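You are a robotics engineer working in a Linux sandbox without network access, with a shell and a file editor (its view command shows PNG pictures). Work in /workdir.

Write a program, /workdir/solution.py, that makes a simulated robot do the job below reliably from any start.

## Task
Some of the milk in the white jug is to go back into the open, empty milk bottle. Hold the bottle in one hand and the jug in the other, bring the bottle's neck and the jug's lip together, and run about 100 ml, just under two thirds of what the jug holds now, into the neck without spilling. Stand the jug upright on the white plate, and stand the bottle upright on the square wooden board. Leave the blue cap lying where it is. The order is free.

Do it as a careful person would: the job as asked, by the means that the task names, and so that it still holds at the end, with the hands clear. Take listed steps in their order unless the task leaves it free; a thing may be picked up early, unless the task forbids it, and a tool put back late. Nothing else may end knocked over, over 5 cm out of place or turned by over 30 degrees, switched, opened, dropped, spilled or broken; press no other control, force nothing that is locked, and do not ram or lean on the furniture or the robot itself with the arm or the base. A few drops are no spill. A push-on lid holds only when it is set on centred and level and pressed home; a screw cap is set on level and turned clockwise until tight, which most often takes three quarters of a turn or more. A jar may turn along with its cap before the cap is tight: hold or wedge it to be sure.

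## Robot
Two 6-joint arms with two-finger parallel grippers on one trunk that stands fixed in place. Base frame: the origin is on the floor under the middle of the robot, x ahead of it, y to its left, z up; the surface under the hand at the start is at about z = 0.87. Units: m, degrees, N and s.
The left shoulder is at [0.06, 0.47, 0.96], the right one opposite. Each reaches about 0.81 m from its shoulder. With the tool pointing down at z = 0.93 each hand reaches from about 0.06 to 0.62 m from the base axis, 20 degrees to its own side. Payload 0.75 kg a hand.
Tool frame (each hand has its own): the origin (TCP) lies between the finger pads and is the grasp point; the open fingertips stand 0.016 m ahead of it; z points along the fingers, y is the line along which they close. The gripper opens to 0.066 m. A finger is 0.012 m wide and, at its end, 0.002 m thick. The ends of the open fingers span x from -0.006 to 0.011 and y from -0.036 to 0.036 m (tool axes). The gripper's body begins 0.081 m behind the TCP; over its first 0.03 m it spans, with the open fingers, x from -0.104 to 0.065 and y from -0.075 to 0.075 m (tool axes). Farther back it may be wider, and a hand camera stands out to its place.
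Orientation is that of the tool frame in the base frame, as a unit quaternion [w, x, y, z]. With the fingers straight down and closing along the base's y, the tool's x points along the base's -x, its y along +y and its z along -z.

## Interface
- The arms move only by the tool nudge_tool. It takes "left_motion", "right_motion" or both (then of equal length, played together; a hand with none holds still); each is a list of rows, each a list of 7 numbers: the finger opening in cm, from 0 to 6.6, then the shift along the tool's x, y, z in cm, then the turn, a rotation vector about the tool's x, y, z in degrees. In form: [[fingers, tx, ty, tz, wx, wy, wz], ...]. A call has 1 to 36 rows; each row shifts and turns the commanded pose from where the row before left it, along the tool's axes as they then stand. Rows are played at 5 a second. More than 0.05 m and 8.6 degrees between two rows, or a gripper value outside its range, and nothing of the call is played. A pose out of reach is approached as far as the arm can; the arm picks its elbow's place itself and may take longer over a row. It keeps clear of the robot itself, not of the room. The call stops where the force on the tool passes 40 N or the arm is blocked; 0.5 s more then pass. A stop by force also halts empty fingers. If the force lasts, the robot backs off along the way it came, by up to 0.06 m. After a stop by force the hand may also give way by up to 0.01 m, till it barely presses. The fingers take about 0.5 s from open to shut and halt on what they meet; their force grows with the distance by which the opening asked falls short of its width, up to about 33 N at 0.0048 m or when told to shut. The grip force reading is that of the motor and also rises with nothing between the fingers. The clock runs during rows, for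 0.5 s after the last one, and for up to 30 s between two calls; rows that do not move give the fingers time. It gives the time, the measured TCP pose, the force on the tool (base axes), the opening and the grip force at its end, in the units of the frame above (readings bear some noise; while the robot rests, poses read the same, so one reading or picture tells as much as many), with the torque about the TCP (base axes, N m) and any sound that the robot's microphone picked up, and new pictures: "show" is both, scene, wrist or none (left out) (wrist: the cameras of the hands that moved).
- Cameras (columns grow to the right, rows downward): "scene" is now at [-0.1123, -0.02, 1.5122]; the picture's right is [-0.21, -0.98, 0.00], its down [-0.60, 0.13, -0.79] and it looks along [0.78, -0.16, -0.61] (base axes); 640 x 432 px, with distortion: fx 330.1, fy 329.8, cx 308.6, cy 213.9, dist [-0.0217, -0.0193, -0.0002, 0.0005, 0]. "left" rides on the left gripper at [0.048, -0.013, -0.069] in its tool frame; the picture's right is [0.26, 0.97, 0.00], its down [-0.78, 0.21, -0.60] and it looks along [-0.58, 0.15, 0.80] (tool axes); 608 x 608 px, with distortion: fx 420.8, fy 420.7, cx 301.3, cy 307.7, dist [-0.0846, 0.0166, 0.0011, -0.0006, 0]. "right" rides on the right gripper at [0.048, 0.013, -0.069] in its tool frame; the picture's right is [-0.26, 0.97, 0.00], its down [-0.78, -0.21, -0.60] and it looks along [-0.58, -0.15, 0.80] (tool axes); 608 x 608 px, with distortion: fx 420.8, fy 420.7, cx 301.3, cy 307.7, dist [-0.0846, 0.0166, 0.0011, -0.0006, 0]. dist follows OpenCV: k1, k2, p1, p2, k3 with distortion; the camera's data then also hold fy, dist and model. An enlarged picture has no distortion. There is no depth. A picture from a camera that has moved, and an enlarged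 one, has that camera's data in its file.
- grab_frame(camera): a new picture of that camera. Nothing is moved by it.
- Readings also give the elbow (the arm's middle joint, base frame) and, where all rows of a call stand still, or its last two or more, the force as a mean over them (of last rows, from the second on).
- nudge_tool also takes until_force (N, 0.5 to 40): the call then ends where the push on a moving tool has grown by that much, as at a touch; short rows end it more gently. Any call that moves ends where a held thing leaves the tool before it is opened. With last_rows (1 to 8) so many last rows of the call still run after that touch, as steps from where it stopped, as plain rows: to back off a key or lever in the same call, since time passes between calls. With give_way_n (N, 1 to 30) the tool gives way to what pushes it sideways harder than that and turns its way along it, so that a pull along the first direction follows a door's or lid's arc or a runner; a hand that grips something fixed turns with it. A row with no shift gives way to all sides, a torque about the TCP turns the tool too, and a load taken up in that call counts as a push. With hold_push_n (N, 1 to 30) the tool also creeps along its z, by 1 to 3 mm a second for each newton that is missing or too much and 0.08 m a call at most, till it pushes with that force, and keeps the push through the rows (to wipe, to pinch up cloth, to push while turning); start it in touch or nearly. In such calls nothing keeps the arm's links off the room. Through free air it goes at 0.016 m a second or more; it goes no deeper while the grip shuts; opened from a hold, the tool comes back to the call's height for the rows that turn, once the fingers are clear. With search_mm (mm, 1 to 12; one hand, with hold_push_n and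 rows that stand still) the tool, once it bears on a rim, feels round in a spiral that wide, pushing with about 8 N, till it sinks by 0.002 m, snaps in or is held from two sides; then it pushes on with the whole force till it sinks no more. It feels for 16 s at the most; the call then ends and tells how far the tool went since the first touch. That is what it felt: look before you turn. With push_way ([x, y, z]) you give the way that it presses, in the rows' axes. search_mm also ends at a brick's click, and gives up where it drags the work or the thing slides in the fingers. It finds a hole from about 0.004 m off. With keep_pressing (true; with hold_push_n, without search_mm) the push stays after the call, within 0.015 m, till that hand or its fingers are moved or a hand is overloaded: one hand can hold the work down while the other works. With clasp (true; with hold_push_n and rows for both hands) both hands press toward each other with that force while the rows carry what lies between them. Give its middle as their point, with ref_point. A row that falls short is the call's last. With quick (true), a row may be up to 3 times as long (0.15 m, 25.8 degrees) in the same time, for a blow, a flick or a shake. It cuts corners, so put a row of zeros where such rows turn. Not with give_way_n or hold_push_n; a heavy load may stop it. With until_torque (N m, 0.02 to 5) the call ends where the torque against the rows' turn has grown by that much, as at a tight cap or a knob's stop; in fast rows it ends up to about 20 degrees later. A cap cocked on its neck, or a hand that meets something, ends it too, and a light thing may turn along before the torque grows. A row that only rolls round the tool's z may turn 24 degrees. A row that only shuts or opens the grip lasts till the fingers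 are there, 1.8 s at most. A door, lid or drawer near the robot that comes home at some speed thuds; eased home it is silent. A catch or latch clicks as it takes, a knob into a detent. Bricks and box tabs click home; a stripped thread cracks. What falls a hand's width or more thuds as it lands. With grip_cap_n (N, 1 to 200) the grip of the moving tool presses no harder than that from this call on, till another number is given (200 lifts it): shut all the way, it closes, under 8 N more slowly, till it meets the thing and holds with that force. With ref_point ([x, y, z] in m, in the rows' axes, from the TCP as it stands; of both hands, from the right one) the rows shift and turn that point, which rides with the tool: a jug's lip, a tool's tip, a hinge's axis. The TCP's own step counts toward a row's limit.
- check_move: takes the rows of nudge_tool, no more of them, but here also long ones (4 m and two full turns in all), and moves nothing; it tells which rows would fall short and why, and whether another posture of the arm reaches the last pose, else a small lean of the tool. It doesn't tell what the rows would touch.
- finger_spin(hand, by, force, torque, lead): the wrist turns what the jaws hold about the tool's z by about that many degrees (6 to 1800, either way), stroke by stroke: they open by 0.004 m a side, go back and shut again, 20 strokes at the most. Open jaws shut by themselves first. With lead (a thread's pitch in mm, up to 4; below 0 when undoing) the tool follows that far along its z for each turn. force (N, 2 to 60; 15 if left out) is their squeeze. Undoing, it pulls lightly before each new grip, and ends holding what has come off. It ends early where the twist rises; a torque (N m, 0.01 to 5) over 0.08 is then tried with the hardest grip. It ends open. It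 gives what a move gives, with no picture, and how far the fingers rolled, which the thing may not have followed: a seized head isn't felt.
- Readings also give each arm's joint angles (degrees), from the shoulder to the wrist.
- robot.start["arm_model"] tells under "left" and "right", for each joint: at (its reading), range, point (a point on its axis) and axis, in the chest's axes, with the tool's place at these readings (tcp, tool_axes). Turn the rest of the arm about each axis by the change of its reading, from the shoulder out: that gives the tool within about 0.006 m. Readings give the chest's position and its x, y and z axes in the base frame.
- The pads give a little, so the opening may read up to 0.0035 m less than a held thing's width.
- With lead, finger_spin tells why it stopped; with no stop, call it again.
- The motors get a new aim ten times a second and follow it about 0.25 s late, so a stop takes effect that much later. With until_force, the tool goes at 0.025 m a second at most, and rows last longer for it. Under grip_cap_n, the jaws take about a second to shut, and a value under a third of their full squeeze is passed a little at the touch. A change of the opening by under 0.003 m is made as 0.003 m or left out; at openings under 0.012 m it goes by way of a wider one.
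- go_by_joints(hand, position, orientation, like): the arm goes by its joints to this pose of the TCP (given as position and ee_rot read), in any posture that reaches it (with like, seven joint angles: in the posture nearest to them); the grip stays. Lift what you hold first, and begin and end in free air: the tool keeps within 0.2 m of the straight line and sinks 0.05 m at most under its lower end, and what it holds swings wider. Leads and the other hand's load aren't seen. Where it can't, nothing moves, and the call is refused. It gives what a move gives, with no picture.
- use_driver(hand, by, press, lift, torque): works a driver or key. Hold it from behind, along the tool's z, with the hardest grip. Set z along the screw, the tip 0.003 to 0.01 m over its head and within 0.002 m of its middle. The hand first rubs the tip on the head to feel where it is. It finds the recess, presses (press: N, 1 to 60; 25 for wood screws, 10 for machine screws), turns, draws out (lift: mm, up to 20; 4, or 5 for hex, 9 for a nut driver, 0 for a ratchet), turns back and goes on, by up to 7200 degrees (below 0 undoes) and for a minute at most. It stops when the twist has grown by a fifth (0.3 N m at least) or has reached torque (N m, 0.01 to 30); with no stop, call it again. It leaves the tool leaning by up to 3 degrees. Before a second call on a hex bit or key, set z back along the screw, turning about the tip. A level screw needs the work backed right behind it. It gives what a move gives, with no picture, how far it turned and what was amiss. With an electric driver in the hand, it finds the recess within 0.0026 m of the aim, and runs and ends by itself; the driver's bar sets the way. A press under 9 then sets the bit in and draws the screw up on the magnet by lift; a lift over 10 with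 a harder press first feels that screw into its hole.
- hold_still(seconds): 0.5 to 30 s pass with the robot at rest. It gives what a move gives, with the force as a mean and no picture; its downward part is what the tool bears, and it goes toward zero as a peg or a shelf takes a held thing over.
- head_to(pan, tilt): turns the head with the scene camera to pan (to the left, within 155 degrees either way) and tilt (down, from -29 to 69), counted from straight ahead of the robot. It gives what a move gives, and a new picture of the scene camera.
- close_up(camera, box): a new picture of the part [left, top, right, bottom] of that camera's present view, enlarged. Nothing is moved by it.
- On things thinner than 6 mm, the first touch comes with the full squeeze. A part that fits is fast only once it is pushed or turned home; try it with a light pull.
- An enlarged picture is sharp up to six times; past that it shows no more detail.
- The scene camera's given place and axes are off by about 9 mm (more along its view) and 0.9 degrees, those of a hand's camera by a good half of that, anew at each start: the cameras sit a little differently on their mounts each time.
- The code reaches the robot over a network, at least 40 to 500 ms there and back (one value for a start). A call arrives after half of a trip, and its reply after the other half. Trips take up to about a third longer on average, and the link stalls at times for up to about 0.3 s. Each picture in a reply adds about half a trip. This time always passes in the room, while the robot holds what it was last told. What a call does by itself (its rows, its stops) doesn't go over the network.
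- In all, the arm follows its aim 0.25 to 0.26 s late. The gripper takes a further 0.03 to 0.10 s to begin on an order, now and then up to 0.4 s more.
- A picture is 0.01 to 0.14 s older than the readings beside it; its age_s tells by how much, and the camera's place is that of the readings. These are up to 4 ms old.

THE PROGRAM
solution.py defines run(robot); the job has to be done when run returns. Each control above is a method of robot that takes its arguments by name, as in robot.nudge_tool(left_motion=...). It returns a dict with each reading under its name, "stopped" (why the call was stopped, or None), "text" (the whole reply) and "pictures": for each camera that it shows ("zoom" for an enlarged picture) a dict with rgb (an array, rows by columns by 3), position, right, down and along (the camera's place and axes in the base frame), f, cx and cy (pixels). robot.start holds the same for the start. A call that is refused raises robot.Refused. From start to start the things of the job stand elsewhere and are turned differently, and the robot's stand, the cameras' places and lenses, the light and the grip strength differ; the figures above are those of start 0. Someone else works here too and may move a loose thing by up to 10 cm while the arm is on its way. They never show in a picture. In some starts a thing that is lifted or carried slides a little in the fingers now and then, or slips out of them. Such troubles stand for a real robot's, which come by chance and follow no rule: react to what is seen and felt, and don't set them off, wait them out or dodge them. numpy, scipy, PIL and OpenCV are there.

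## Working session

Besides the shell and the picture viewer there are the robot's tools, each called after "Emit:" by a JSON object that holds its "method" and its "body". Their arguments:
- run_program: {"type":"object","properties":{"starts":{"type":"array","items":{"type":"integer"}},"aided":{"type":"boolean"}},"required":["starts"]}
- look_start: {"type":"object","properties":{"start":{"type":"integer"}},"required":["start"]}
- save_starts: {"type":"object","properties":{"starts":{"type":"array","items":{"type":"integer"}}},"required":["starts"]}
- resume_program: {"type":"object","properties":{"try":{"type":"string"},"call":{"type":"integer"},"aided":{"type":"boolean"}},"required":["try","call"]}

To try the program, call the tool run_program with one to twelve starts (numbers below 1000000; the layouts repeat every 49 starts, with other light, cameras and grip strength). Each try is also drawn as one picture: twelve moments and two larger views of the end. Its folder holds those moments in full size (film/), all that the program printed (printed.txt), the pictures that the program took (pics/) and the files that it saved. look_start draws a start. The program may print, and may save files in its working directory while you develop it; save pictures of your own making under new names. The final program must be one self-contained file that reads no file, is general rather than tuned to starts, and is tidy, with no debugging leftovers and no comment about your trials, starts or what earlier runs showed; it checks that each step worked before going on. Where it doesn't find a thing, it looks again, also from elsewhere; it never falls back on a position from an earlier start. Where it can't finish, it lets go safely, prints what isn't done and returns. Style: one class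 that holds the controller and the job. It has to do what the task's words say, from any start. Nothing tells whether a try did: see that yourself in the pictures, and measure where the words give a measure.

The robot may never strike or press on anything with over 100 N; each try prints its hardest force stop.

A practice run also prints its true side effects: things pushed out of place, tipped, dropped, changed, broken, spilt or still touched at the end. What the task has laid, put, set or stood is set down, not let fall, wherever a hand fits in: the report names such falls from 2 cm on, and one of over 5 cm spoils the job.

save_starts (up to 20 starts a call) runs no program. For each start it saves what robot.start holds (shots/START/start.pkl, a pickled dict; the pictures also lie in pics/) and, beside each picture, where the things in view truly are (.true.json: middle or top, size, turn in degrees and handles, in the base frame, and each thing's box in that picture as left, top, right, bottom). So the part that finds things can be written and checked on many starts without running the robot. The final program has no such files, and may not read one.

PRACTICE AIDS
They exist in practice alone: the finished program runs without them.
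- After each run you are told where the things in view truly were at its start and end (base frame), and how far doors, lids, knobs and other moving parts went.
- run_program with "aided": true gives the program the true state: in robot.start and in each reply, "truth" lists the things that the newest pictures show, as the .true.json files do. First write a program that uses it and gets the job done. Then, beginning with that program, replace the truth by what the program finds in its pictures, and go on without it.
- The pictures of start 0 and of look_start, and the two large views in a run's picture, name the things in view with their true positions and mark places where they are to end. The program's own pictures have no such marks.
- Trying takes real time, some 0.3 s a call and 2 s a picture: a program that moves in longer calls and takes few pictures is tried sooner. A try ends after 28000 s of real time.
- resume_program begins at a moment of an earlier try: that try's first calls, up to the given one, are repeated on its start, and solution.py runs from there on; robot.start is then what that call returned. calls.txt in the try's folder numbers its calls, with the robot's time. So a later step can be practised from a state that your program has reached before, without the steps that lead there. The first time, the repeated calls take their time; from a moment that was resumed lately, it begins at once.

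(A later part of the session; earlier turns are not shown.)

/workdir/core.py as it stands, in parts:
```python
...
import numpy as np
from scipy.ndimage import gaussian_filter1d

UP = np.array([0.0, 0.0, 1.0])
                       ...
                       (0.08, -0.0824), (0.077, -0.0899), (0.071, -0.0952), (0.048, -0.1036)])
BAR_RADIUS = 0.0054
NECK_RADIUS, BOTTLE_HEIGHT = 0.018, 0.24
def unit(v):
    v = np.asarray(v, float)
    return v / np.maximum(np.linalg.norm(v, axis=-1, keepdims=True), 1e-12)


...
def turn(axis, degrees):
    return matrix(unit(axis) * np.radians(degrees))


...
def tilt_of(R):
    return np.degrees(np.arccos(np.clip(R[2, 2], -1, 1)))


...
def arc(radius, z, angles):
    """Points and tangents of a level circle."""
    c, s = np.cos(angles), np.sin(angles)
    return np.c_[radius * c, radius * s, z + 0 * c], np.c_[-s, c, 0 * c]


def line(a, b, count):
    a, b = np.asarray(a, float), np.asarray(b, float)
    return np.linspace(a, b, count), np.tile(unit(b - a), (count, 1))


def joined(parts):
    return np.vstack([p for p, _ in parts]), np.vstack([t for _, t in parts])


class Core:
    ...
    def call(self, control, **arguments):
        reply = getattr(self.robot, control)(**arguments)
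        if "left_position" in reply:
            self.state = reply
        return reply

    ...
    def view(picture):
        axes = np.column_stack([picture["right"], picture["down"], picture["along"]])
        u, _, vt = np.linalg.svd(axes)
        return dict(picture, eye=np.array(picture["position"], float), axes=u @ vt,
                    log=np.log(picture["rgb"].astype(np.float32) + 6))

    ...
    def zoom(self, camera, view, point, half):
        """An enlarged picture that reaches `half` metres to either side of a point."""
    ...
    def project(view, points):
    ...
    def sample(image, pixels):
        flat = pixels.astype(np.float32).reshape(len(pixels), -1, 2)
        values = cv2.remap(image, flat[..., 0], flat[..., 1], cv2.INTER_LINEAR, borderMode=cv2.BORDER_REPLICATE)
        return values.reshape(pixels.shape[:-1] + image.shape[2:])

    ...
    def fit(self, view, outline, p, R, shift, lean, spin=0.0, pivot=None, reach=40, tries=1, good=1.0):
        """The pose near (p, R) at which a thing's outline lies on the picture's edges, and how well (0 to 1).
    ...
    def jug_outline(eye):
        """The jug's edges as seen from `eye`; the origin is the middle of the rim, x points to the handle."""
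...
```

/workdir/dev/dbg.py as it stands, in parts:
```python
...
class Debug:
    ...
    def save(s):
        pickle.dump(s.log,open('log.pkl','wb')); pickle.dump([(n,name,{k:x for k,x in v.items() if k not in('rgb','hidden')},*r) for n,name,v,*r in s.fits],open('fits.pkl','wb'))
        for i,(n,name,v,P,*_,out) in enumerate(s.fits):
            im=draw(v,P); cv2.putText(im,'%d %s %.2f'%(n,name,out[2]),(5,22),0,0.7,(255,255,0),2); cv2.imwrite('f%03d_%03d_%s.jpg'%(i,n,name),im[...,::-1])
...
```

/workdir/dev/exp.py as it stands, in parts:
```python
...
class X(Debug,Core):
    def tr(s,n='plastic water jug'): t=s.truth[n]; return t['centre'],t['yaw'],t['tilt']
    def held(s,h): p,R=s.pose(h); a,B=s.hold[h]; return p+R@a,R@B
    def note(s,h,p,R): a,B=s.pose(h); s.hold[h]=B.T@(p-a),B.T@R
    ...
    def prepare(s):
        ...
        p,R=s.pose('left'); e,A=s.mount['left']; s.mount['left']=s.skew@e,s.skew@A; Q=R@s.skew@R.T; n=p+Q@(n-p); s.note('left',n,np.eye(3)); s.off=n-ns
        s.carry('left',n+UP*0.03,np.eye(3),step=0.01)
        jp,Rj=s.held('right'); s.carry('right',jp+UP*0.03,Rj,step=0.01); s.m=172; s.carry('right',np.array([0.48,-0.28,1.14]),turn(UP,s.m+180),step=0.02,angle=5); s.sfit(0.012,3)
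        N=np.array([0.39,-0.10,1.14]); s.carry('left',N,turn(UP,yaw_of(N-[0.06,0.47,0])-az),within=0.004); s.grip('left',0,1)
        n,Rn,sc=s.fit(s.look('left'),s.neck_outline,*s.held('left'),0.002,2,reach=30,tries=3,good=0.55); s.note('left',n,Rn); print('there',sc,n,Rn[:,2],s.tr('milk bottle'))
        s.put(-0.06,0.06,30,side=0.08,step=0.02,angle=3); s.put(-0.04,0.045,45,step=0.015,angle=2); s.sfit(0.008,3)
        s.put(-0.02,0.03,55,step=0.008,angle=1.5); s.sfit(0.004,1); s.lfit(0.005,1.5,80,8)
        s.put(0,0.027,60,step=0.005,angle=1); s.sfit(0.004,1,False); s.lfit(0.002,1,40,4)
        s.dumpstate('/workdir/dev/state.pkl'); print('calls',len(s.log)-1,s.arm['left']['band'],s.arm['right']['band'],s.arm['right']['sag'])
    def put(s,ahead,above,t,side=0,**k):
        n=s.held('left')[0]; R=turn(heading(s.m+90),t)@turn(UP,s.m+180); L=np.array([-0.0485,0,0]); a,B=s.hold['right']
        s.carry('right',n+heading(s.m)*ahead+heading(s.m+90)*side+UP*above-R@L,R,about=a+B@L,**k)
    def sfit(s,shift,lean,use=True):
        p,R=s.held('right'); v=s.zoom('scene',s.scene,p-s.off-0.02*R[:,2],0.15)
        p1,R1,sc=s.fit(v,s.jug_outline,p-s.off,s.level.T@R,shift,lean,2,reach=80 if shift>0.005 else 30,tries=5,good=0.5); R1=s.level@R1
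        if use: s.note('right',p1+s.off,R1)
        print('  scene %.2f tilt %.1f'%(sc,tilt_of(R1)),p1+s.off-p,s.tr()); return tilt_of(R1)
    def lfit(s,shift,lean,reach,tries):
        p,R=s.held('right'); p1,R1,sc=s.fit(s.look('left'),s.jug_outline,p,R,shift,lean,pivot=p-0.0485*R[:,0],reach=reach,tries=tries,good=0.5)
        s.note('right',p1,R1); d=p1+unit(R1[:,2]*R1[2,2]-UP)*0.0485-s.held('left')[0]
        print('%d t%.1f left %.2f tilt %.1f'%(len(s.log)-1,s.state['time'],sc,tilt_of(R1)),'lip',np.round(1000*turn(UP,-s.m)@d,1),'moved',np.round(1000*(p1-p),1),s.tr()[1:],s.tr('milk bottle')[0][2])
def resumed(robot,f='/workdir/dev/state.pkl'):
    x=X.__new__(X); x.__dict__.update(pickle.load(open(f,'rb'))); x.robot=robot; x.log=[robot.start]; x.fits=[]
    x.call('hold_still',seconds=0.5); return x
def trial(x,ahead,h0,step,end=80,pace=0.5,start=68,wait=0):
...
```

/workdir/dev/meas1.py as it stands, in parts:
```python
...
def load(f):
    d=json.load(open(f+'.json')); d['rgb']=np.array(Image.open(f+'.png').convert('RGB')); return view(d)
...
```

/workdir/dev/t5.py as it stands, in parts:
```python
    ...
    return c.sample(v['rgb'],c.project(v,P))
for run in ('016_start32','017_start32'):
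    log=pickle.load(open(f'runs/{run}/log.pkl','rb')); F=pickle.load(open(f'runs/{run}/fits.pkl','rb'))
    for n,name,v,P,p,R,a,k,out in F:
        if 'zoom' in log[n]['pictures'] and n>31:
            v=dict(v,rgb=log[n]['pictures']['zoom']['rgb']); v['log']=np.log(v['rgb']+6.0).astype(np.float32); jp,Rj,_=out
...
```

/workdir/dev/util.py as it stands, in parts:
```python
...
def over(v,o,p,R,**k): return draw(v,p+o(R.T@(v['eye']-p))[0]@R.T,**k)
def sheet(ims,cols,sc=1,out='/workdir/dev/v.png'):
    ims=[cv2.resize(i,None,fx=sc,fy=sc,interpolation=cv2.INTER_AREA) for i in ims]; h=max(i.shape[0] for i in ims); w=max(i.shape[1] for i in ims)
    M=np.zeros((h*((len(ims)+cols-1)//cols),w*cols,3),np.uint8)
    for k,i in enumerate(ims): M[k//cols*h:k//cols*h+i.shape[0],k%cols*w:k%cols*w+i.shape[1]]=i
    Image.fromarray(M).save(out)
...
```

View /workdir/start0/pics/000_scene.png

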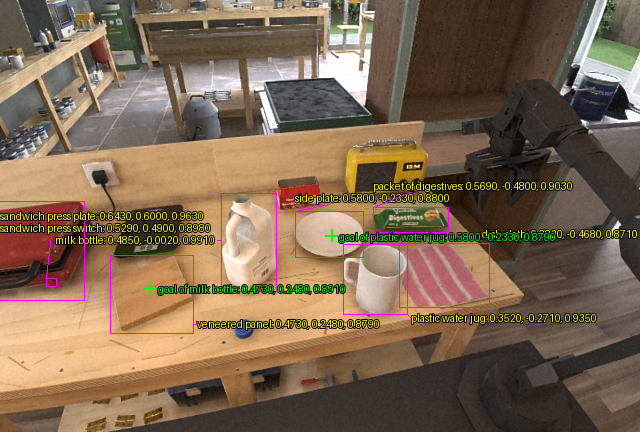

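```bash
cd /workdir; python -c "
import pickle
s=pickle.load(open('shots/3/start.pkl','rb')); print(s.keys()); print(s['text'][:1500])
"; cat > dev/t6.py <<'E'
from exp import *
import matplotlib; matplotlib.use('Agg'); import matplotlib.pyplot as plt
S=pickle.load(open('dev/state.pkl','rb')); c=Core.__new__(Core); ims=[]
fig,ax=plt.subplots(2,4,figsize=(16,7)); k0=0
for run in ('016_start32','017_start32'):
    log=pickle.load(open(f'runs/{run}/log.pkl','rb')); F=pickle.load(open(f'runs/{run}/fits.pkl','rb'))
    for n,name,v,P,p,R,a,k,out in F:
        if 'zoom' in log[n]['pictures'] and n>31:
            v=dict(v,rgb=log[n]['pictures']['zoom']['rgb']); v['log']=np.log(v['rgb']+6.0).astype(np.float32); p,R,_=out
            up=S['level'].T@UP; t=tilt_of(S['level']@R)
            if t>65: continue
            sl=unit(R.T@up*[1,1,0]); sd=np.cross(UP,sl); o=np.arange(-0.04,0.056,0.0002); lat=np.linspace(-0.02,0.02,21)
            g=p+(o[:,None,None]*sl+lat[None,:,None]*sd-0.126*UP)@R.T; pr=c.sample(v['log'],c.project(v,g)).mean(1)
            an=np.radians(np.linspace(-40,40,31)); g=p+(o[:,None,None]*sl+0.045*((np.cos(an)-1)[None,:,None]*sl+np.sin(an)[None,:,None]*sd)-0.126*UP)@R.T; pa=c.sample(v['log'],c.project(v,g)).mean(1)
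            ax[0,k0].plot(o*1000,pr); ax[0,k0].set_title('%d %.1f'%(n,t)); ax[1,k0].plot(o[300:]*1000,pa[300:]); ax[0,k0].grid(); ax[1,k0].grid(); k0+=1
            x,y=c.project(v,p-0.05*R[:,2]).astype(int); ims.append(cv2.resize(v['rgb'][max(y-150,0):y+150,x-150:x+150],(400,400)))
plt.tight_layout(); plt.savefig('dev/w.png',dpi=100); im=np.array(Image.open('dev/w.png').convert('RGB')); Image.fromarray(np.vstack([np.hstack(ims),im])).save('dev/v.png')
E
python dev/t6.py
```

```text
dict_keys(['stopped', 'text', 'time', 'left_position', 'left_ee_rot', 'left_wrist_force', 'left_torque', 'left_width', 'left_gripper_force', 'left_joint angles', 'left_elbow', 'right_position', 'right_ee_rot', 'right_wrist_force', 'right_torque', 'right_width', 'right_gripper_force', 'right_joint angles', 'right_elbow', 'chest position', 'chest axes', 'head pan, tilt', 'pictures', 'arm_model'])
time: 0.0
left_position: [0.3001, 0.4698, 1.1583]
left_ee_rot: [-0.003, -0.001, 1.0, 0.0]
left_wrist_force: [0.4, -0.2, -0.9]
left_torque: [0.0, -0.01, 0.01]
left_width: 0.0661
left_gripper_force: 0.0
left_joint angles: [0.1, -19.3, 0.0, 90.8, -0.1, 108.9, 0.1]
left_elbow: [0.0169, 0.4701, 1.263]
right_position: [0.3002, -0.4708, 1.1588]
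right_ee_rot: [-0.003, -0.001, 1.0, -0.001]
right_wrist_force: [-0.3, 0.7, 0.4]
right_torque: [-0.01, -0.05, 0.0]
right_width: 0.0661
right_gripper_force: 0.1
right_joint angles: [-0.1, -19.3, 0.0, 90.7, -0.1, 109.0, -0.2]
right_elbow: [0.0171, -0.4699, 1.2631]
chest position: [-0.0001, -0.0, 0.96]
chest axes: [[1.0, 0.0, 0.0], [0.0, 1.0, 0.0], [0.0, 0.0, 1.0]]
head pan, tilt: [0.8, 41.4]Traceback (most recent call last):
  File "/workdir/dev/t6.py", line 2, in <module>
    import matplotlib; matplotlib.use('Agg'); import matplotlib.pyplot as plt
    ^^^^^^^^^^^^^^^^^
ModuleNotFoundError: No module named 'matplotlib'
```

View /workdir/dev/v.png

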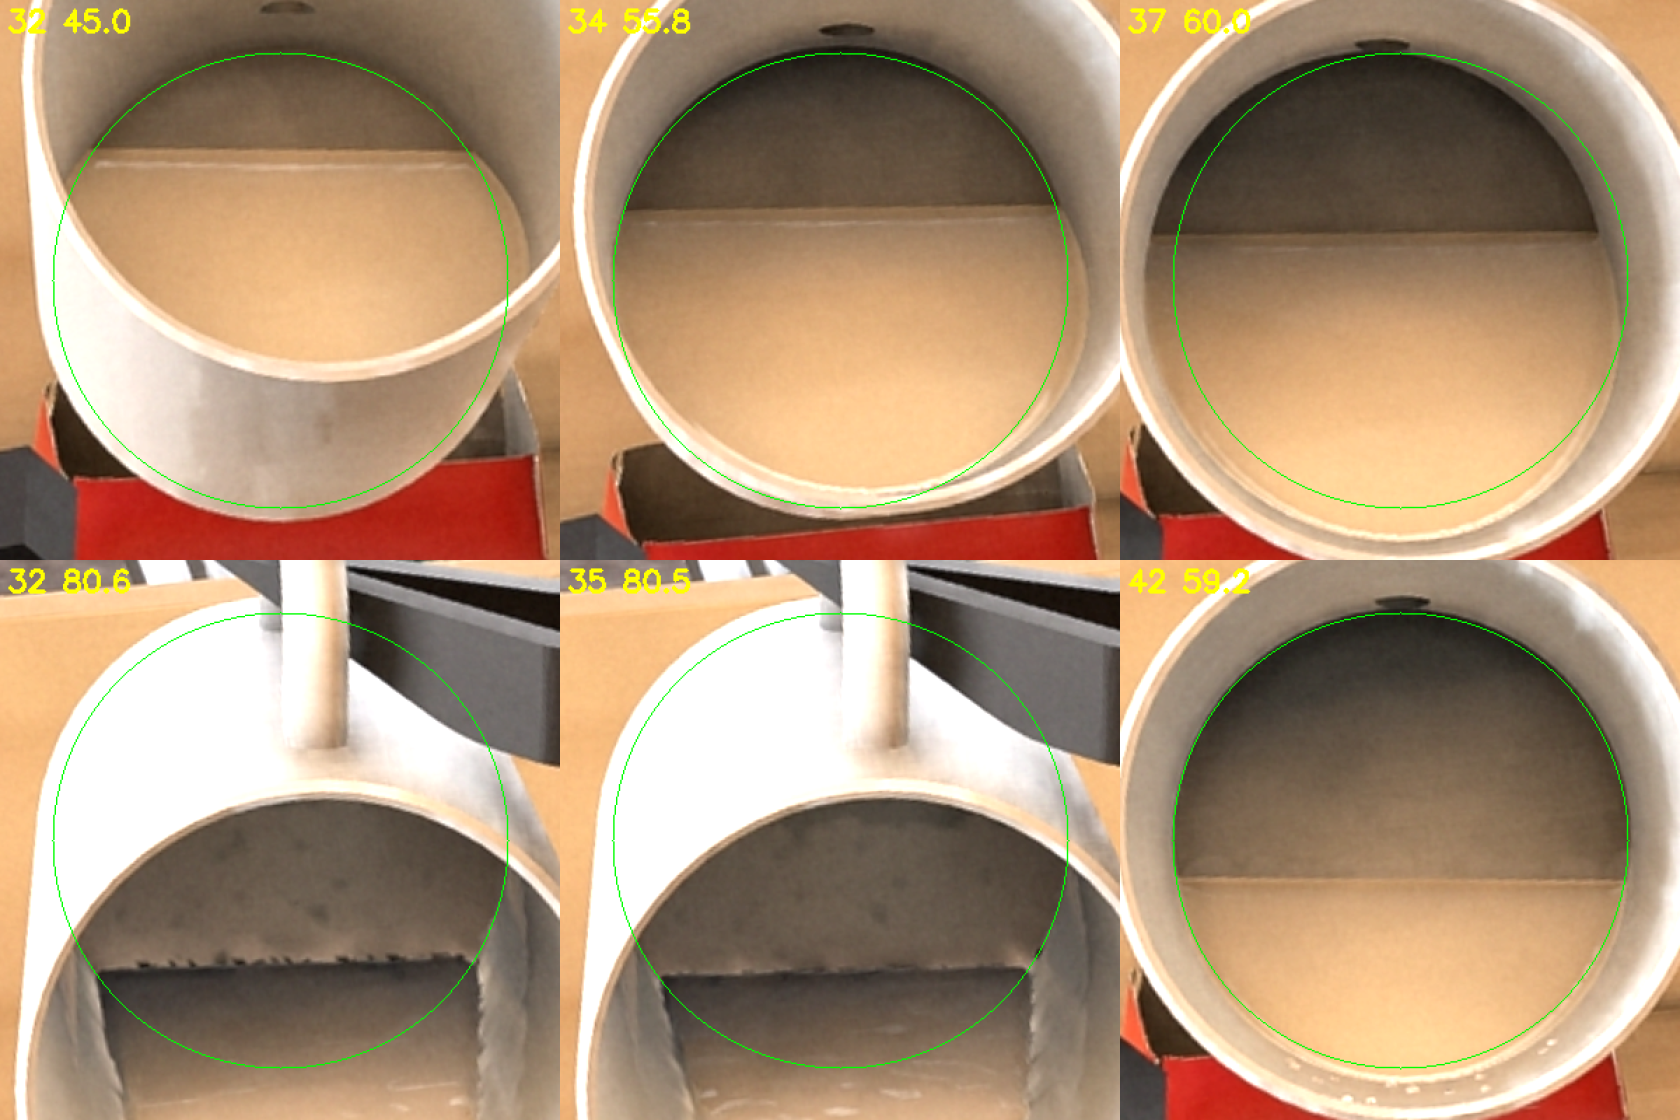

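```bash
cd /workdir; cat >> dev/util.py <<'E'
def plot(x,ys,w=400,h=260,title='',grid=5):
    im=np.full((h,w,3),255,np.uint8); ys=np.atleast_2d(ys); lo,hi=ys.min(),ys.max()+1e-9
    X=lambda a:((np.asarray(a)-x[0])/(x[-1]-x[0])*(w-1))
    for g in np.arange(np.ceil(x[0]/grid)*grid,x[-1],grid):
        cv2.line(im,(int(X(g)),0),(int(X(g)),h),(220,220,220)); 
        if round(g/grid)%2==0: cv2.putText(im,'%g'%g,(int(X(g))-8,h-3),0,0.35,(0,0,0))
    for y,col in zip(ys,[(220,0,0),(0,150,0),(0,0,220),(0,0,0),(200,0,200)]*9):
        cv2.polylines(im,[np.c_[X(x),(h-15)-(y-lo)/(hi-lo)*(h-30)].round().astype(np.int32)],False,col,1,cv2.LINE_AA)
    cv2.putText(im,'%s  %.2f..%.2f'%(title,lo,hi),(3,12),0,0.45,(0,0,0)); return im
E
cat > dev/t6.py <<'E'
from exp import *
S=pickle.load(open('dev/state.pkl','rb')); c=Core.__new__(Core); ims=[];A=[];B=[]
for run in ('016_start32','017_start32'):
    log=pickle.load(open(f'runs/{run}/log.pkl','rb')); F=pickle.load(open(f'runs/{run}/fits.pkl','rb'))
    for n,name,v,P,p,R,a,k,out in F:
        if 'zoom' in log[n]['pictures'] and n>31:
            v=dict(v,rgb=log[n]['pictures']['zoom']['rgb']); v['log']=np.log(v['rgb']+6.0).astype(np.float32); p,R,_=out
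            up=S['level'].T@UP; t=tilt_of(S['level']@R)
            if t>65: continue
            sl=unit(R.T@up*[1,1,0]); sd=np.cross(UP,sl); o=np.arange(-0.04,0.056,0.0002); lat=np.linspace(-0.02,0.02,21)
            g=p+(o[:,None,None]*sl+lat[None,:,None]*sd-0.126*UP)@R.T; pr=c.sample(v['log'],c.project(v,g)).mean(1)
            an=np.radians(np.linspace(-40,40,31)); g=p+(o[:,None,None]*sl+0.045*((np.cos(an)-1)[None,:,None]*sl+np.sin(an)[None,:,None]*sd)-0.126*UP)@R.T; pa=c.sample(v['log'],c.project(v,g)).mean(1)
            A.append(plot(o*1000,pr.T,title='%d %.1f'%(n,t))); B.append(plot(o[350:]*1000,pa[350:].T,grid=1))
            x,y=c.project(v,p-0.05*R[:,2]).astype(int); ims.append(cv2.resize(v['rgb'][max(y-150,0):y+150,x-150:x+150],(400,400)))
Image.fromarray(np.vstack([np.hstack(ims),np.hstack(A),np.hstack(B)])).save('dev/v.png')
E
python dev/t6.py
```

```text
(no output)
```

View /workdir/dev/v.png

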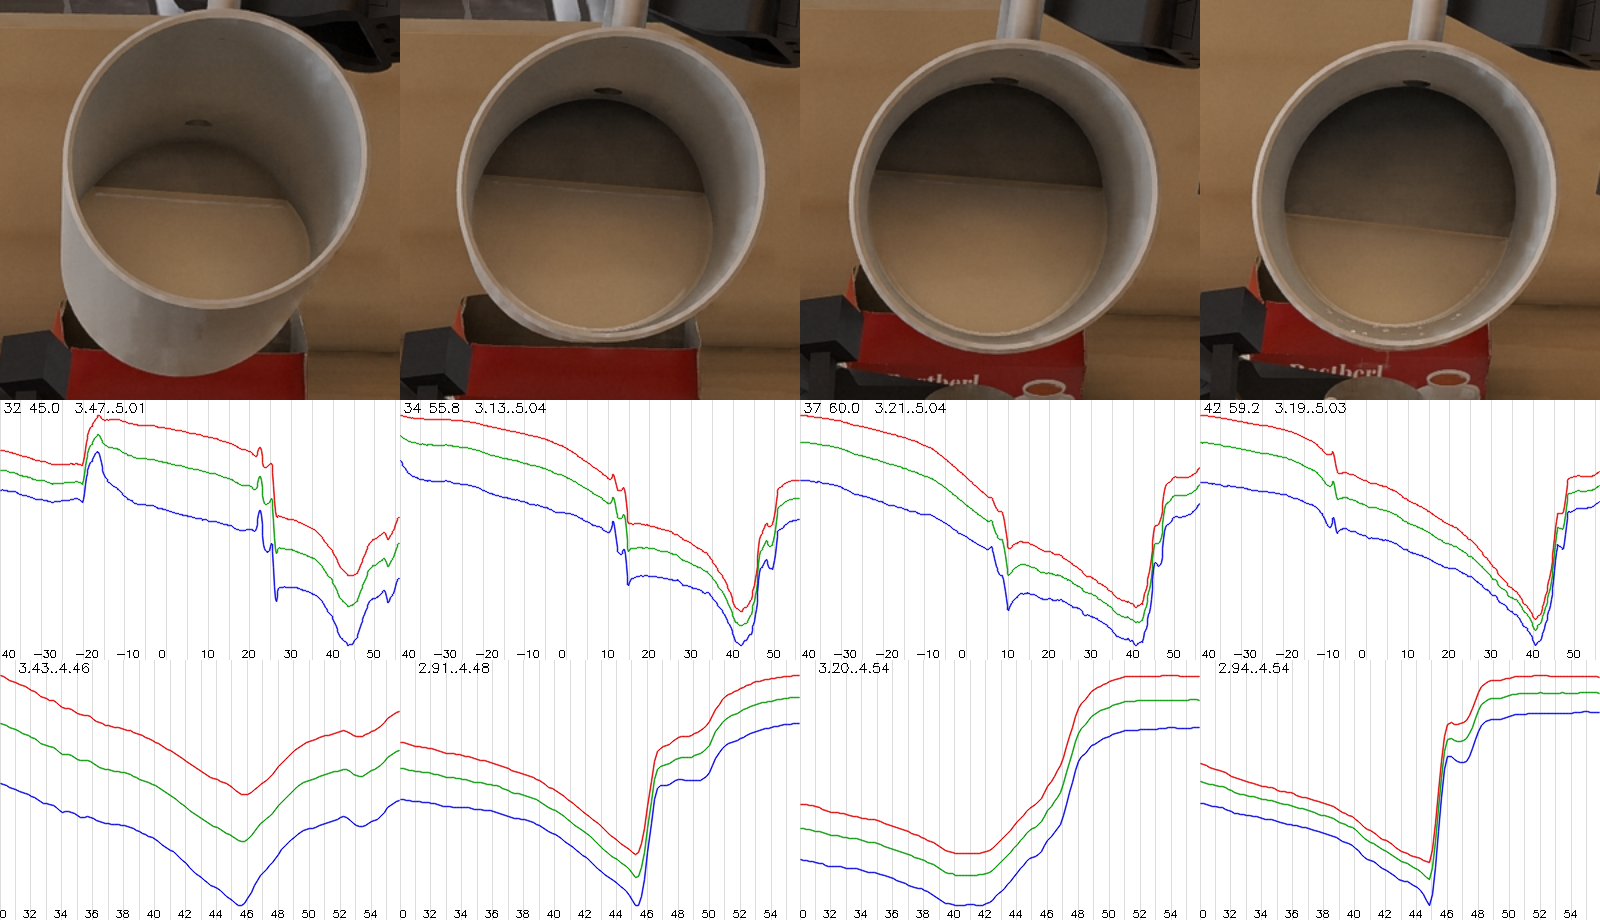

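```bash
cd /workdir; python - <<'E'
s=open('core.py').read()
s=s.replace("from scipy.ndimage import gaussian_filter1d","from scipy.ndimage import gaussian_filter1d, median_filter")
s=s.replace("BAR_RADIUS = 0.0054","JUG_DEPTH, JUG_BORE, JUG_FLOOR = 0.126, 0.047, 0.045      # inside: depth, radius at the rim and at the floor\nBAR_RADIUS = 0.0054")
s+='''
    def tilted_outline(self, eye):
        """The jug's edges with the dry side of its floor, as far as that shows through the mouth."""
        P, T = arc(JUG_FLOOR, -JUG_DEPTH, np.radians(np.linspace(-60, 60, 40)))
        in_mouth = P + (eye - P) * JUG_DEPTH / max(eye[2] + JUG_DEPTH, 1e-6)
        seen = (np.hypot(in_mouth[:, 0], in_mouth[:, 1]) < JUG_BORE - 0.002) & (eye[2] > 0)
        return joined([self.jug_outline(eye), (P[seen], T[seen])])

    @staticmethod
    def volume(edge, tilt):
        """The ml in the jug at this tilt when the milk's edge crosses the floor that far above its middle."""
        height = (np.arange(200) + 0.5) / 200
        radius = JUG_FLOOR + (JUG_BORE - JUG_FLOOR) * height
        s = np.clip((edge - height * JUG_DEPTH / np.tan(np.radians(tilt))) / radius, -1, 1)
        return 1e6 * JUG_DEPTH * np.mean(radius ** 2 * (np.arccos(-s) + s * np.sqrt(1 - s * s)))

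    def milk_edge(self, view, p, R, up):
        """Where the milk's edge crosses the floor of the tilted jug, and how sharp it is."""
        slope = unit(R.T @ up * [1, 1, 0])
        offsets, best = np.arange(-0.034, 0.034, 0.0002), (0.0, 0.0)
        for skew in np.arange(-4, 4.1, 1):
            side = turn(UP, 90 + skew) @ slope
            grid = offsets[:, None, None] * slope + np.linspace(-0.024, 0.024, 49)[:, None] * side - JUG_DEPTH * UP
            shades = self.sample(view["log"], self.project(view, p + grid @ R.T)).mean((1, 2))
            fall = -gaussian_filter1d(shades, 2, order=1, mode="nearest")
            fall -= median_filter(fall, 41, mode="nearest")
            best = max(best, (fall.max(), offsets[fall.argmax()]))
        return best[1], best[0]
'''
open('core.py','w').write(s)
s=open('dev/exp.py').read()
s=s.replace("    def lfit(","""    def gauge(s):
        p,R=s.held('right'); v=s.zoom('scene',s.scene,p-s.off-0.03*R[:,2],0.125)
        p1,R1,sc=s.fit(v,s.tilted_outline,p-s.off,s.level.T@R,0.005,1.5,2,reach=50,tries=5,good=0.55); e,k=s.milk_edge(v,p1,R1,s.level.T@UP); t=tilt_of(s.level@R1)
        s.note('right',p1+s.off,s.level@R1); print('  gauge %.2f tilt %.1f edge %.1f (%.3f) V %.1f'%(sc,t,1000*e,k,s.volume(e,t)),s.tr()[2]); return s.volume(e,t)
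    def lfit(""")
open('dev/exp.py','w').write(s)
E
cat > solution.py <<'E'
import sys; sys.path.insert(0,'/workdir/dev')
from exp import *
def run(robot):
    x=resumed(robot)
    try:
        x.gauge()
        for t in (57,54,51,57):
            x.put(-0.01,0.03,t,angle=1); x.gauge(); x.call('hold_still',seconds=1.5); x.gauge()
        x.put(-0.04,0.03,60,step=0.005,angle=1)
        for t in (63,65.5,68): x.put(-0.04,0.03,t,angle=0.7); x.sfit(0.003,1)
        for t in np.arange(69,80.1,1): x.put(-0.04,0.03,t,angle=0.5); x.sfit(0.002,0.5)
        x.call('hold_still',seconds=3); x.sfit(0.002,0.5)
        x.put(-0.04,0.03,76,angle=2); x.call('hold_still',seconds=1)
        for t in (60,57,54,51):
            x.put(-0.01,0.03,t,angle=2); x.gauge(); x.call('hold_still',seconds=1.5); x.gauge()
    finally: x.save()
E
```

```text
(no output)
```

Emit:
{"method": "resume_program", "body": {"try": "016_start32", "call": 38, "aided": true}}

```text
start 32: the program ran to its end; ended at 104 s after 69 calls; force stops 0; side effects: water jug tipped; spilled 94 ml or g; milk is still touched; water jug is still touched; something was spilt; picture: runs/018_start32/film.png
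truly, at the start (base frame, m): milk bottle middle [0.521, 0.035, 0.991], turned 108.0 degrees; plastic water jug middle [0.395, -0.258, 0.935], turned -27.0 degrees; side plate middle [0.607, -0.196, 0.88], turned -82.0 degrees; veneered panel middle [0.359, 0.229, 0.879], turned 120.0 degrees; dish cloth middle [0.382, -0.568, 0.871], its own corners [[0.476, -0.667, 0.871], [0.482, -0.479, 0.871], [0.294, -0.472, 0.871], [0.288, -0.66, 0.871]], 100% lying open; sandwich press switch middle [0.529, 0.39, 0.898], turned to -7.0 degrees (shut -7.0, open 7.0); packet of digestives middle [0.569, -0.58, 0.903], turned -100.0 degrees; sandwich press plate middle [0.643, 0.5, 0.963], turned to -0.0 degrees (shut 0.0, open 100.0); sandwich press middle [0.666, 0.5, 0.904], turned -90.0 degrees
truly, at the end (base frame, m): milk bottle middle [0.393, -0.099, 1.024], turned 91.0 degrees; plastic water jug middle [0.494, -0.109, 1.182], turned -8.0 degrees; side plate middle [0.607, -0.196, 0.88], turned -82.0 degrees; veneered panel middle [0.359, 0.229, 0.879], turned 120.0 degrees; lid middle [0.32, -0.07, 0.877], turned 90.0 degrees; tea box middle [0.77, -0.157, 0.909], turned -90.0 degrees
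truly, parts that move: sandwich press switch turns from -7 (shut) to 7 (open) degrees: -7 at the start, -7 to -7 on the way, -7 at the end; sandwich press plate turns from 0 (shut) to 100 (open) degrees: -0 at the start, -0 to -0 on the way, -0 at the end
  gauge 0.66 tilt 60.0 edge 7.2 (0.084) V 153.8 60
  gauge 0.56 tilt 56.9 edge 10.4 (0.066) V 156.1 57
  gauge 0.56 tilt 57.0 edge 10.0 (0.074) V 153.8 57
  gauge 0.54 tilt 53.4 edge 13.8 (0.078) V 156.3 54
  gauge 0.54 tilt 53.3 edge 13.8 (0.086) V 155.9 54
  gauge 0.57 tilt 51.2 edge 15.4 (0.095) V 153.5 51
  gauge 0.57 tilt 51.3 edge 15.4 (0.091) V 153.8 51
  gauge 0.66 tilt 57.3 edge 10.0 (0.079) V 156.1 57
  gauge 0.67 tilt 57.3 edge 9.6 (0.085) V 153.2 57
  scene 0.62 tilt 63.3 [-0.0006  0.0006 -0.0003] ([0.515, -0.113, 1.201], -8.0, 63)
  scene 0.60 tilt 65.0 [-0.0001 -0.0001  0.0002] ([0.515, -0.109, 1.202], -8.0, 65)
  scene 0.52 tilt 68.6 [-0.0009  0.0004 -0.0001] ([0.513, -0.111, 1.211], -9.0, 68)
  scene 0.52 tilt 68.6 [0.     0.0001 0.0002] ([0.512, -0.111, 1.21], -8.0, 68)
  scene 0.53 tilt 70.0 [ 0.      0.0001 -0.0002] ([0.514, -0.112, 1.212], -7.0, 70)
  scene 0.54 tilt 70.9 [-0.0003 -0.0002  0.0001] ([0.512, -0.113, 1.213], -7.0, 71)
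  scene 0.55 tilt 72.3 [-0.0004  0.0005  0.0002] ([0.51, -0.112, 1.215], -8.0, 72)
  scene 0.57 tilt 72.9 [-0.0001  0.0001  0.0002] ([0.509, -0.11, 1.215], -7.0, 72)
  scene 0.58 tilt 73.9 [-0.0005 -0.      0.    ] ([0.51, -0.111, 1.217], -9.0, 73)
  scene 0.56 tilt 75.2 [-0.0002  0.     -0.0001] ([0.509, -0.109, 1.218], -9.0, 75)
  scene 0.57 tilt 76.1 [-0.     -0.0001  0.0001] ([0.507, -0.111, 1.222], -9.0, 76)
  scene 0.56 tilt 77.0 [-0.0003  0.0001 -0.0001] ([0.507, -0.11, 1.222], -8.0, 77)
  scene 0.56 tilt 77.7 [-0.0002  0.0004  0.0001] ([0.506, -0.108, 1.224], -10.0, 77)
  scene 0.55 tilt 79.0 [-0.0003 -0.0002  0.0002] ([0.507, -0.11, 1.225], -9.0, 79)
  scene 0.56 tilt 80.1 [-0.0002  0.0002 -0.0003] ([0.504, -0.111, 1.226], -9.0, 80)
  scene 0.57 tilt 80.1 [0.0001 0.0001 0.0003] ([0.503, -0.111, 1.227], -9.0, 80)
  gauge 0.65 tilt 59.7 edge -9.2 (0.060) V 62.4 60
  gauge 0.65 tilt 59.8 edge -9.2 (0.062) V 62.4 60
  gauge 0.66 tilt 57.7 edge -8.0 (0.064) V 62.2 58
  gauge 0.66 tilt 57.5 edge -8.0 (0.064) V 61.7 57
  gauge 0.54 tilt 53.4 edge -5.2 (0.058) V 62.7 54
  gauge 0.55 tilt 53.5 edge -4.8 (0.062) V 64.3 54
  gauge 0.56 tilt 51.6 edge -4.2 (0.052) V 62.2 51
  gauge 0.58 tilt 51.5 edge -4.4 (0.060) V 61.4 51
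```

```bash
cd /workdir
cat >> dev/exp.py <<'E'
def trial2(x,ahead,h0,side=0,step=1,end=81,pace=0.5):
    import io,contextlib
    H=lambda t:h0+(0.0183+ahead)/np.tan(np.radians(t))+0.0015
    f=io.StringIO()
    with contextlib.redirect_stdout(f):
        v0=x.gauge(); x.lfit(0.002,1,40,3)
        for t in (63,65.5,68): x.put(ahead,H(t)+(0.002 if t<68 else 0),t,side,step=0.004,angle=0.7); x.lfit(0.002,1,40,3)
        for t in np.arange(68+step,end+0.01,step): x.put(ahead,H(t),t,side,angle=pace); x.lfit(0.001,0.4,20,1)
        x.call('hold_still',seconds=3); x.lfit(0.001,0.4,20,1)
        x.put(ahead,H(end-4)+0.001,end-4,side,angle=2); x.call('hold_still',seconds=1); x.lfit(0.001,0.4,20,1)
        x.put(0,0.027,58,step=0.005,angle=2); x.call('hold_still',seconds=1); v1=x.gauge()
    L=f.getvalue().split('\n'); open('full.txt','w').write(f.getvalue())
    print('V',v0,v1); print('\n'.join(l[:60] for l in L if '!' in l)); print([l.split('lip ')[1].split(']')[0][1:] for l in L if 'lip' in l][5::3])
    x.zoom('scene',x.scene,np.array([0.40,-0.10,0.95]),0.25)
E
cat > solution.py <<'E'
import sys; sys.path.insert(0,'/workdir/dev')
from exp import *
def run(robot):
    x=resumed(robot)
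    try: trial2(x,0.000,0.005)
    finally: x.save()
E
```

```text
(no output)
```

Emit:
{"method": "resume_program", "body": {"try": "016_start32", "call": 38, "aided": true}}

```text
start 32: the program ran to its end; ended at 76 s after 44 calls; force stops 0; side effects: water jug tipped; milk is still touched; water jug is still touched; picture: runs/019_start32/film.png
truly, at the start (base frame, m): milk bottle middle [0.521, 0.035, 0.991], turned 108.0 degrees; plastic water jug middle [0.395, -0.258, 0.935], turned -27.0 degrees; side plate middle [0.607, -0.196, 0.88], turned -82.0 degrees; veneered panel middle [0.359, 0.229, 0.879], turned 120.0 degrees; dish cloth middle [0.382, -0.568, 0.871], its own corners [[0.476, -0.667, 0.871], [0.482, -0.479, 0.871], [0.294, -0.472, 0.871], [0.288, -0.66, 0.871]], 100% lying open; sandwich press switch middle [0.529, 0.39, 0.898], turned to -7.0 degrees (shut -7.0, open 7.0); packet of digestives middle [0.569, -0.58, 0.903], turned -100.0 degrees; sandwich press plate middle [0.643, 0.5, 0.963], turned to -0.0 degrees (shut 0.0, open 100.0); sandwich press middle [0.666, 0.5, 0.904], turned -90.0 degrees
truly, at the end (base frame, m): milk bottle middle [0.392, -0.099, 1.022], turned 91.0 degrees; plastic water jug middle [0.485, -0.112, 1.185], turned -9.0 degrees; side plate middle [0.607, -0.196, 0.88], turned -82.0 degrees; veneered panel middle [0.359, 0.229, 0.879], turned 120.0 degrees; lid middle [0.32, -0.07, 0.877], turned 90.0 degrees; kitchen scale tare button middle [0.624, 0.125, 0.889], slid to -0.0 (shut 0.0, open 0.002); tea box middle [0.77, -0.157, 0.909], turned -90.0 degrees
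truly, parts that move: sandwich press switch turns from -7 (shut) to 7 (open) degrees: -7 at the start, -7 to -7 on the way, -7 at the end; sandwich press plate turns from 0 (shut) to 100 (open) degrees: -0 at the start, -0 to -0 on the way, -0 at the end; kitchen scale tare button slides from 0 (shut) to 2 (open) mm: -0 at the start, -0 to -0 on the way, -0 at the end
V 153.8351103173242 48.10107410235354

[' 0.8  0.3 12.7', '-0.7 -0.8 13.3', '-0.5  0.6 12.9', ' 1.   0.3 10.9', '0.7 1.  9.9']
```

```bash
cd /workdir; sed -i 's/trial2(x,.*)/trial2(x,0.009,0.005)/' solution.py
```

```text
(no output)
```

Emit:
{"method": "resume_program", "body": {"try": "016_start32", "call": 38, "aided": true}}

```text
start 32: the program ran to its end; ended at 77 s after 44 calls; force stops 0; side effects: water jug tipped; milk is still touched; water jug is still touched; picture: runs/020_start32/film.png
truly, at the start (base frame, m): milk bottle middle [0.521, 0.035, 0.991], turned 108.0 degrees; plastic water jug middle [0.395, -0.258, 0.935], turned -27.0 degrees; side plate middle [0.607, -0.196, 0.88], turned -82.0 degrees; veneered panel middle [0.359, 0.229, 0.879], turned 120.0 degrees; dish cloth middle [0.382, -0.568, 0.871], its own corners [[0.476, -0.667, 0.871], [0.482, -0.479, 0.871], [0.294, -0.472, 0.871], [0.288, -0.66, 0.871]], 100% lying open; sandwich press switch middle [0.529, 0.39, 0.898], turned to -7.0 degrees (shut -7.0, open 7.0); packet of digestives middle [0.569, -0.58, 0.903], turned -100.0 degrees; sandwich press plate middle [0.643, 0.5, 0.963], turned to -0.0 degrees (shut 0.0, open 100.0); sandwich press middle [0.666, 0.5, 0.904], turned -90.0 degrees
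truly, at the end (base frame, m): milk bottle middle [0.392, -0.099, 1.022], turned 91.0 degrees; plastic water jug middle [0.485, -0.112, 1.184], turned -10.0 degrees; side plate middle [0.607, -0.196, 0.88], turned -82.0 degrees; veneered panel middle [0.359, 0.229, 0.879], turned 120.0 degrees; lid middle [0.32, -0.07, 0.877], turned 90.0 degrees; kitchen scale tare button middle [0.624, 0.125, 0.889], slid to -0.0 (shut 0.0, open 0.002); tea box middle [0.77, -0.157, 0.909], turned -90.0 degrees
truly, parts that move: sandwich press switch turns from -7 (shut) to 7 (open) degrees: -7 at the start, -7 to -7 on the way, -7 at the end; sandwich press plate turns from 0 (shut) to 100 (open) degrees: -0 at the start, -0 to -0 on the way, -0 at the end; kitchen scale tare button slides from 0 (shut) to 2 (open) mm: -0 at the start, -0 to -0 on the way, -0 at the end
V 153.8351103173242 45.7162321225805

['10.4  1.  16.3', ' 9.5 -1.4 14.7', ' 8.4  0.7 13.6', ' 8.9  0.7 12.1', ' 9.9  1.5 13.2']
```

```bash
cd /workdir; sed -i 's/trial2(x,.*)/trial2(x,0.005,0.010)/' solution.py
```

```text
(no output)
```

Emit:
{"method": "resume_program", "body": {"try": "016_start32", "call": 38, "aided": true}}

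```text
start 32: the program ran to its end; ended at 77 s after 44 calls; force stops 0; side effects: water jug tipped; milk is still touched; water jug is still touched; picture: runs/021_start32/film.png
truly, at the start (base frame, m): milk bottle middle [0.521, 0.035, 0.991], turned 108.0 degrees; plastic water jug middle [0.395, -0.258, 0.935], turned -27.0 degrees; side plate middle [0.607, -0.196, 0.88], turned -82.0 degrees; veneered panel middle [0.359, 0.229, 0.879], turned 120.0 degrees; dish cloth middle [0.382, -0.568, 0.871], its own corners [[0.476, -0.667, 0.871], [0.482, -0.479, 0.871], [0.294, -0.472, 0.871], [0.288, -0.66, 0.871]], 100% lying open; sandwich press switch middle [0.529, 0.39, 0.898], turned to -7.0 degrees (shut -7.0, open 7.0); packet of digestives middle [0.569, -0.58, 0.903], turned -100.0 degrees; sandwich press plate middle [0.643, 0.5, 0.963], turned to -0.0 degrees (shut 0.0, open 100.0); sandwich press middle [0.666, 0.5, 0.904], turned -90.0 degrees
truly, at the end (base frame, m): milk bottle middle [0.392, -0.099, 1.022], turned 91.0 degrees; plastic water jug middle [0.485, -0.113, 1.186], turned -10.0 degrees; side plate middle [0.607, -0.196, 0.88], turned -82.0 degrees; veneered panel middle [0.359, 0.229, 0.879], turned 120.0 degrees; lid middle [0.32, -0.07, 0.877], turned 90.0 degrees; kitchen scale tare button middle [0.624, 0.125, 0.889], slid to -0.0 (shut 0.0, open 0.002); tea box middle [0.77, -0.157, 0.909], turned -90.0 degrees
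truly, parts that move: sandwich press switch turns from -7 (shut) to 7 (open) degrees: -7 at the start, -7 to -7 on the way, -7 at the end; sandwich press plate turns from 0 (shut) to 100 (open) degrees: -0 at the start, -0 to -0 on the way, -0 at the end; kitchen scale tare button slides from 0 (shut) to 2 (open) mm: -0 at the start, -0 to -0 on the way, -0 at the end
V 153.8351103173242 47.918119414559584

[' 6.6  0.7 18.1', ' 5.1 -0.1 19.6', ' 4.4  0.7 17.8', ' 4.3  0.3 16.4', ' 6.2  0.8 17.1']
```

```bash
cd /workdir; ls -la --time-style=full-iso runs/0{18,19,20,21}_start32/printed.txt; python - <<'E'
import sys; sys.path.insert(0,'/workdir/dev')
from util import *
ims=[]
for r in ('019','020','021'):
    log=pickle.load(open(f'/workdir/runs/{r}_start32/log.pkl','rb'))
    ims.append(log[-1]['pictures']['zoom']['rgb'][:,100:540])
    L=[x['pictures']['left']['rgb'][70:400,130:480] for x in log[1:] if 'left' in x.get('pictures',{})]
    ims+= [L[11],L[15],L[-1]]
sheet(ims,4,0.8)
E
```

```text
-rw-r--r-- 1 agent agent 2207 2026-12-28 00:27:06.514922187 +0000 runs/018_start32/printed.txt
-rw-r--r-- 1 agent agent  127 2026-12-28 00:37:08.150881324 +0000 runs/019_start32/printed.txt
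-rw-r--r-- 1 agent agent  129 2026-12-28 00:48:21.473872012 +0000 runs/020_start32/printed.txt
-rw-r--r-- 1 agent agent  131 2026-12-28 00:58:07.307770423 +0000 runs/021_start32/printed.txt
```

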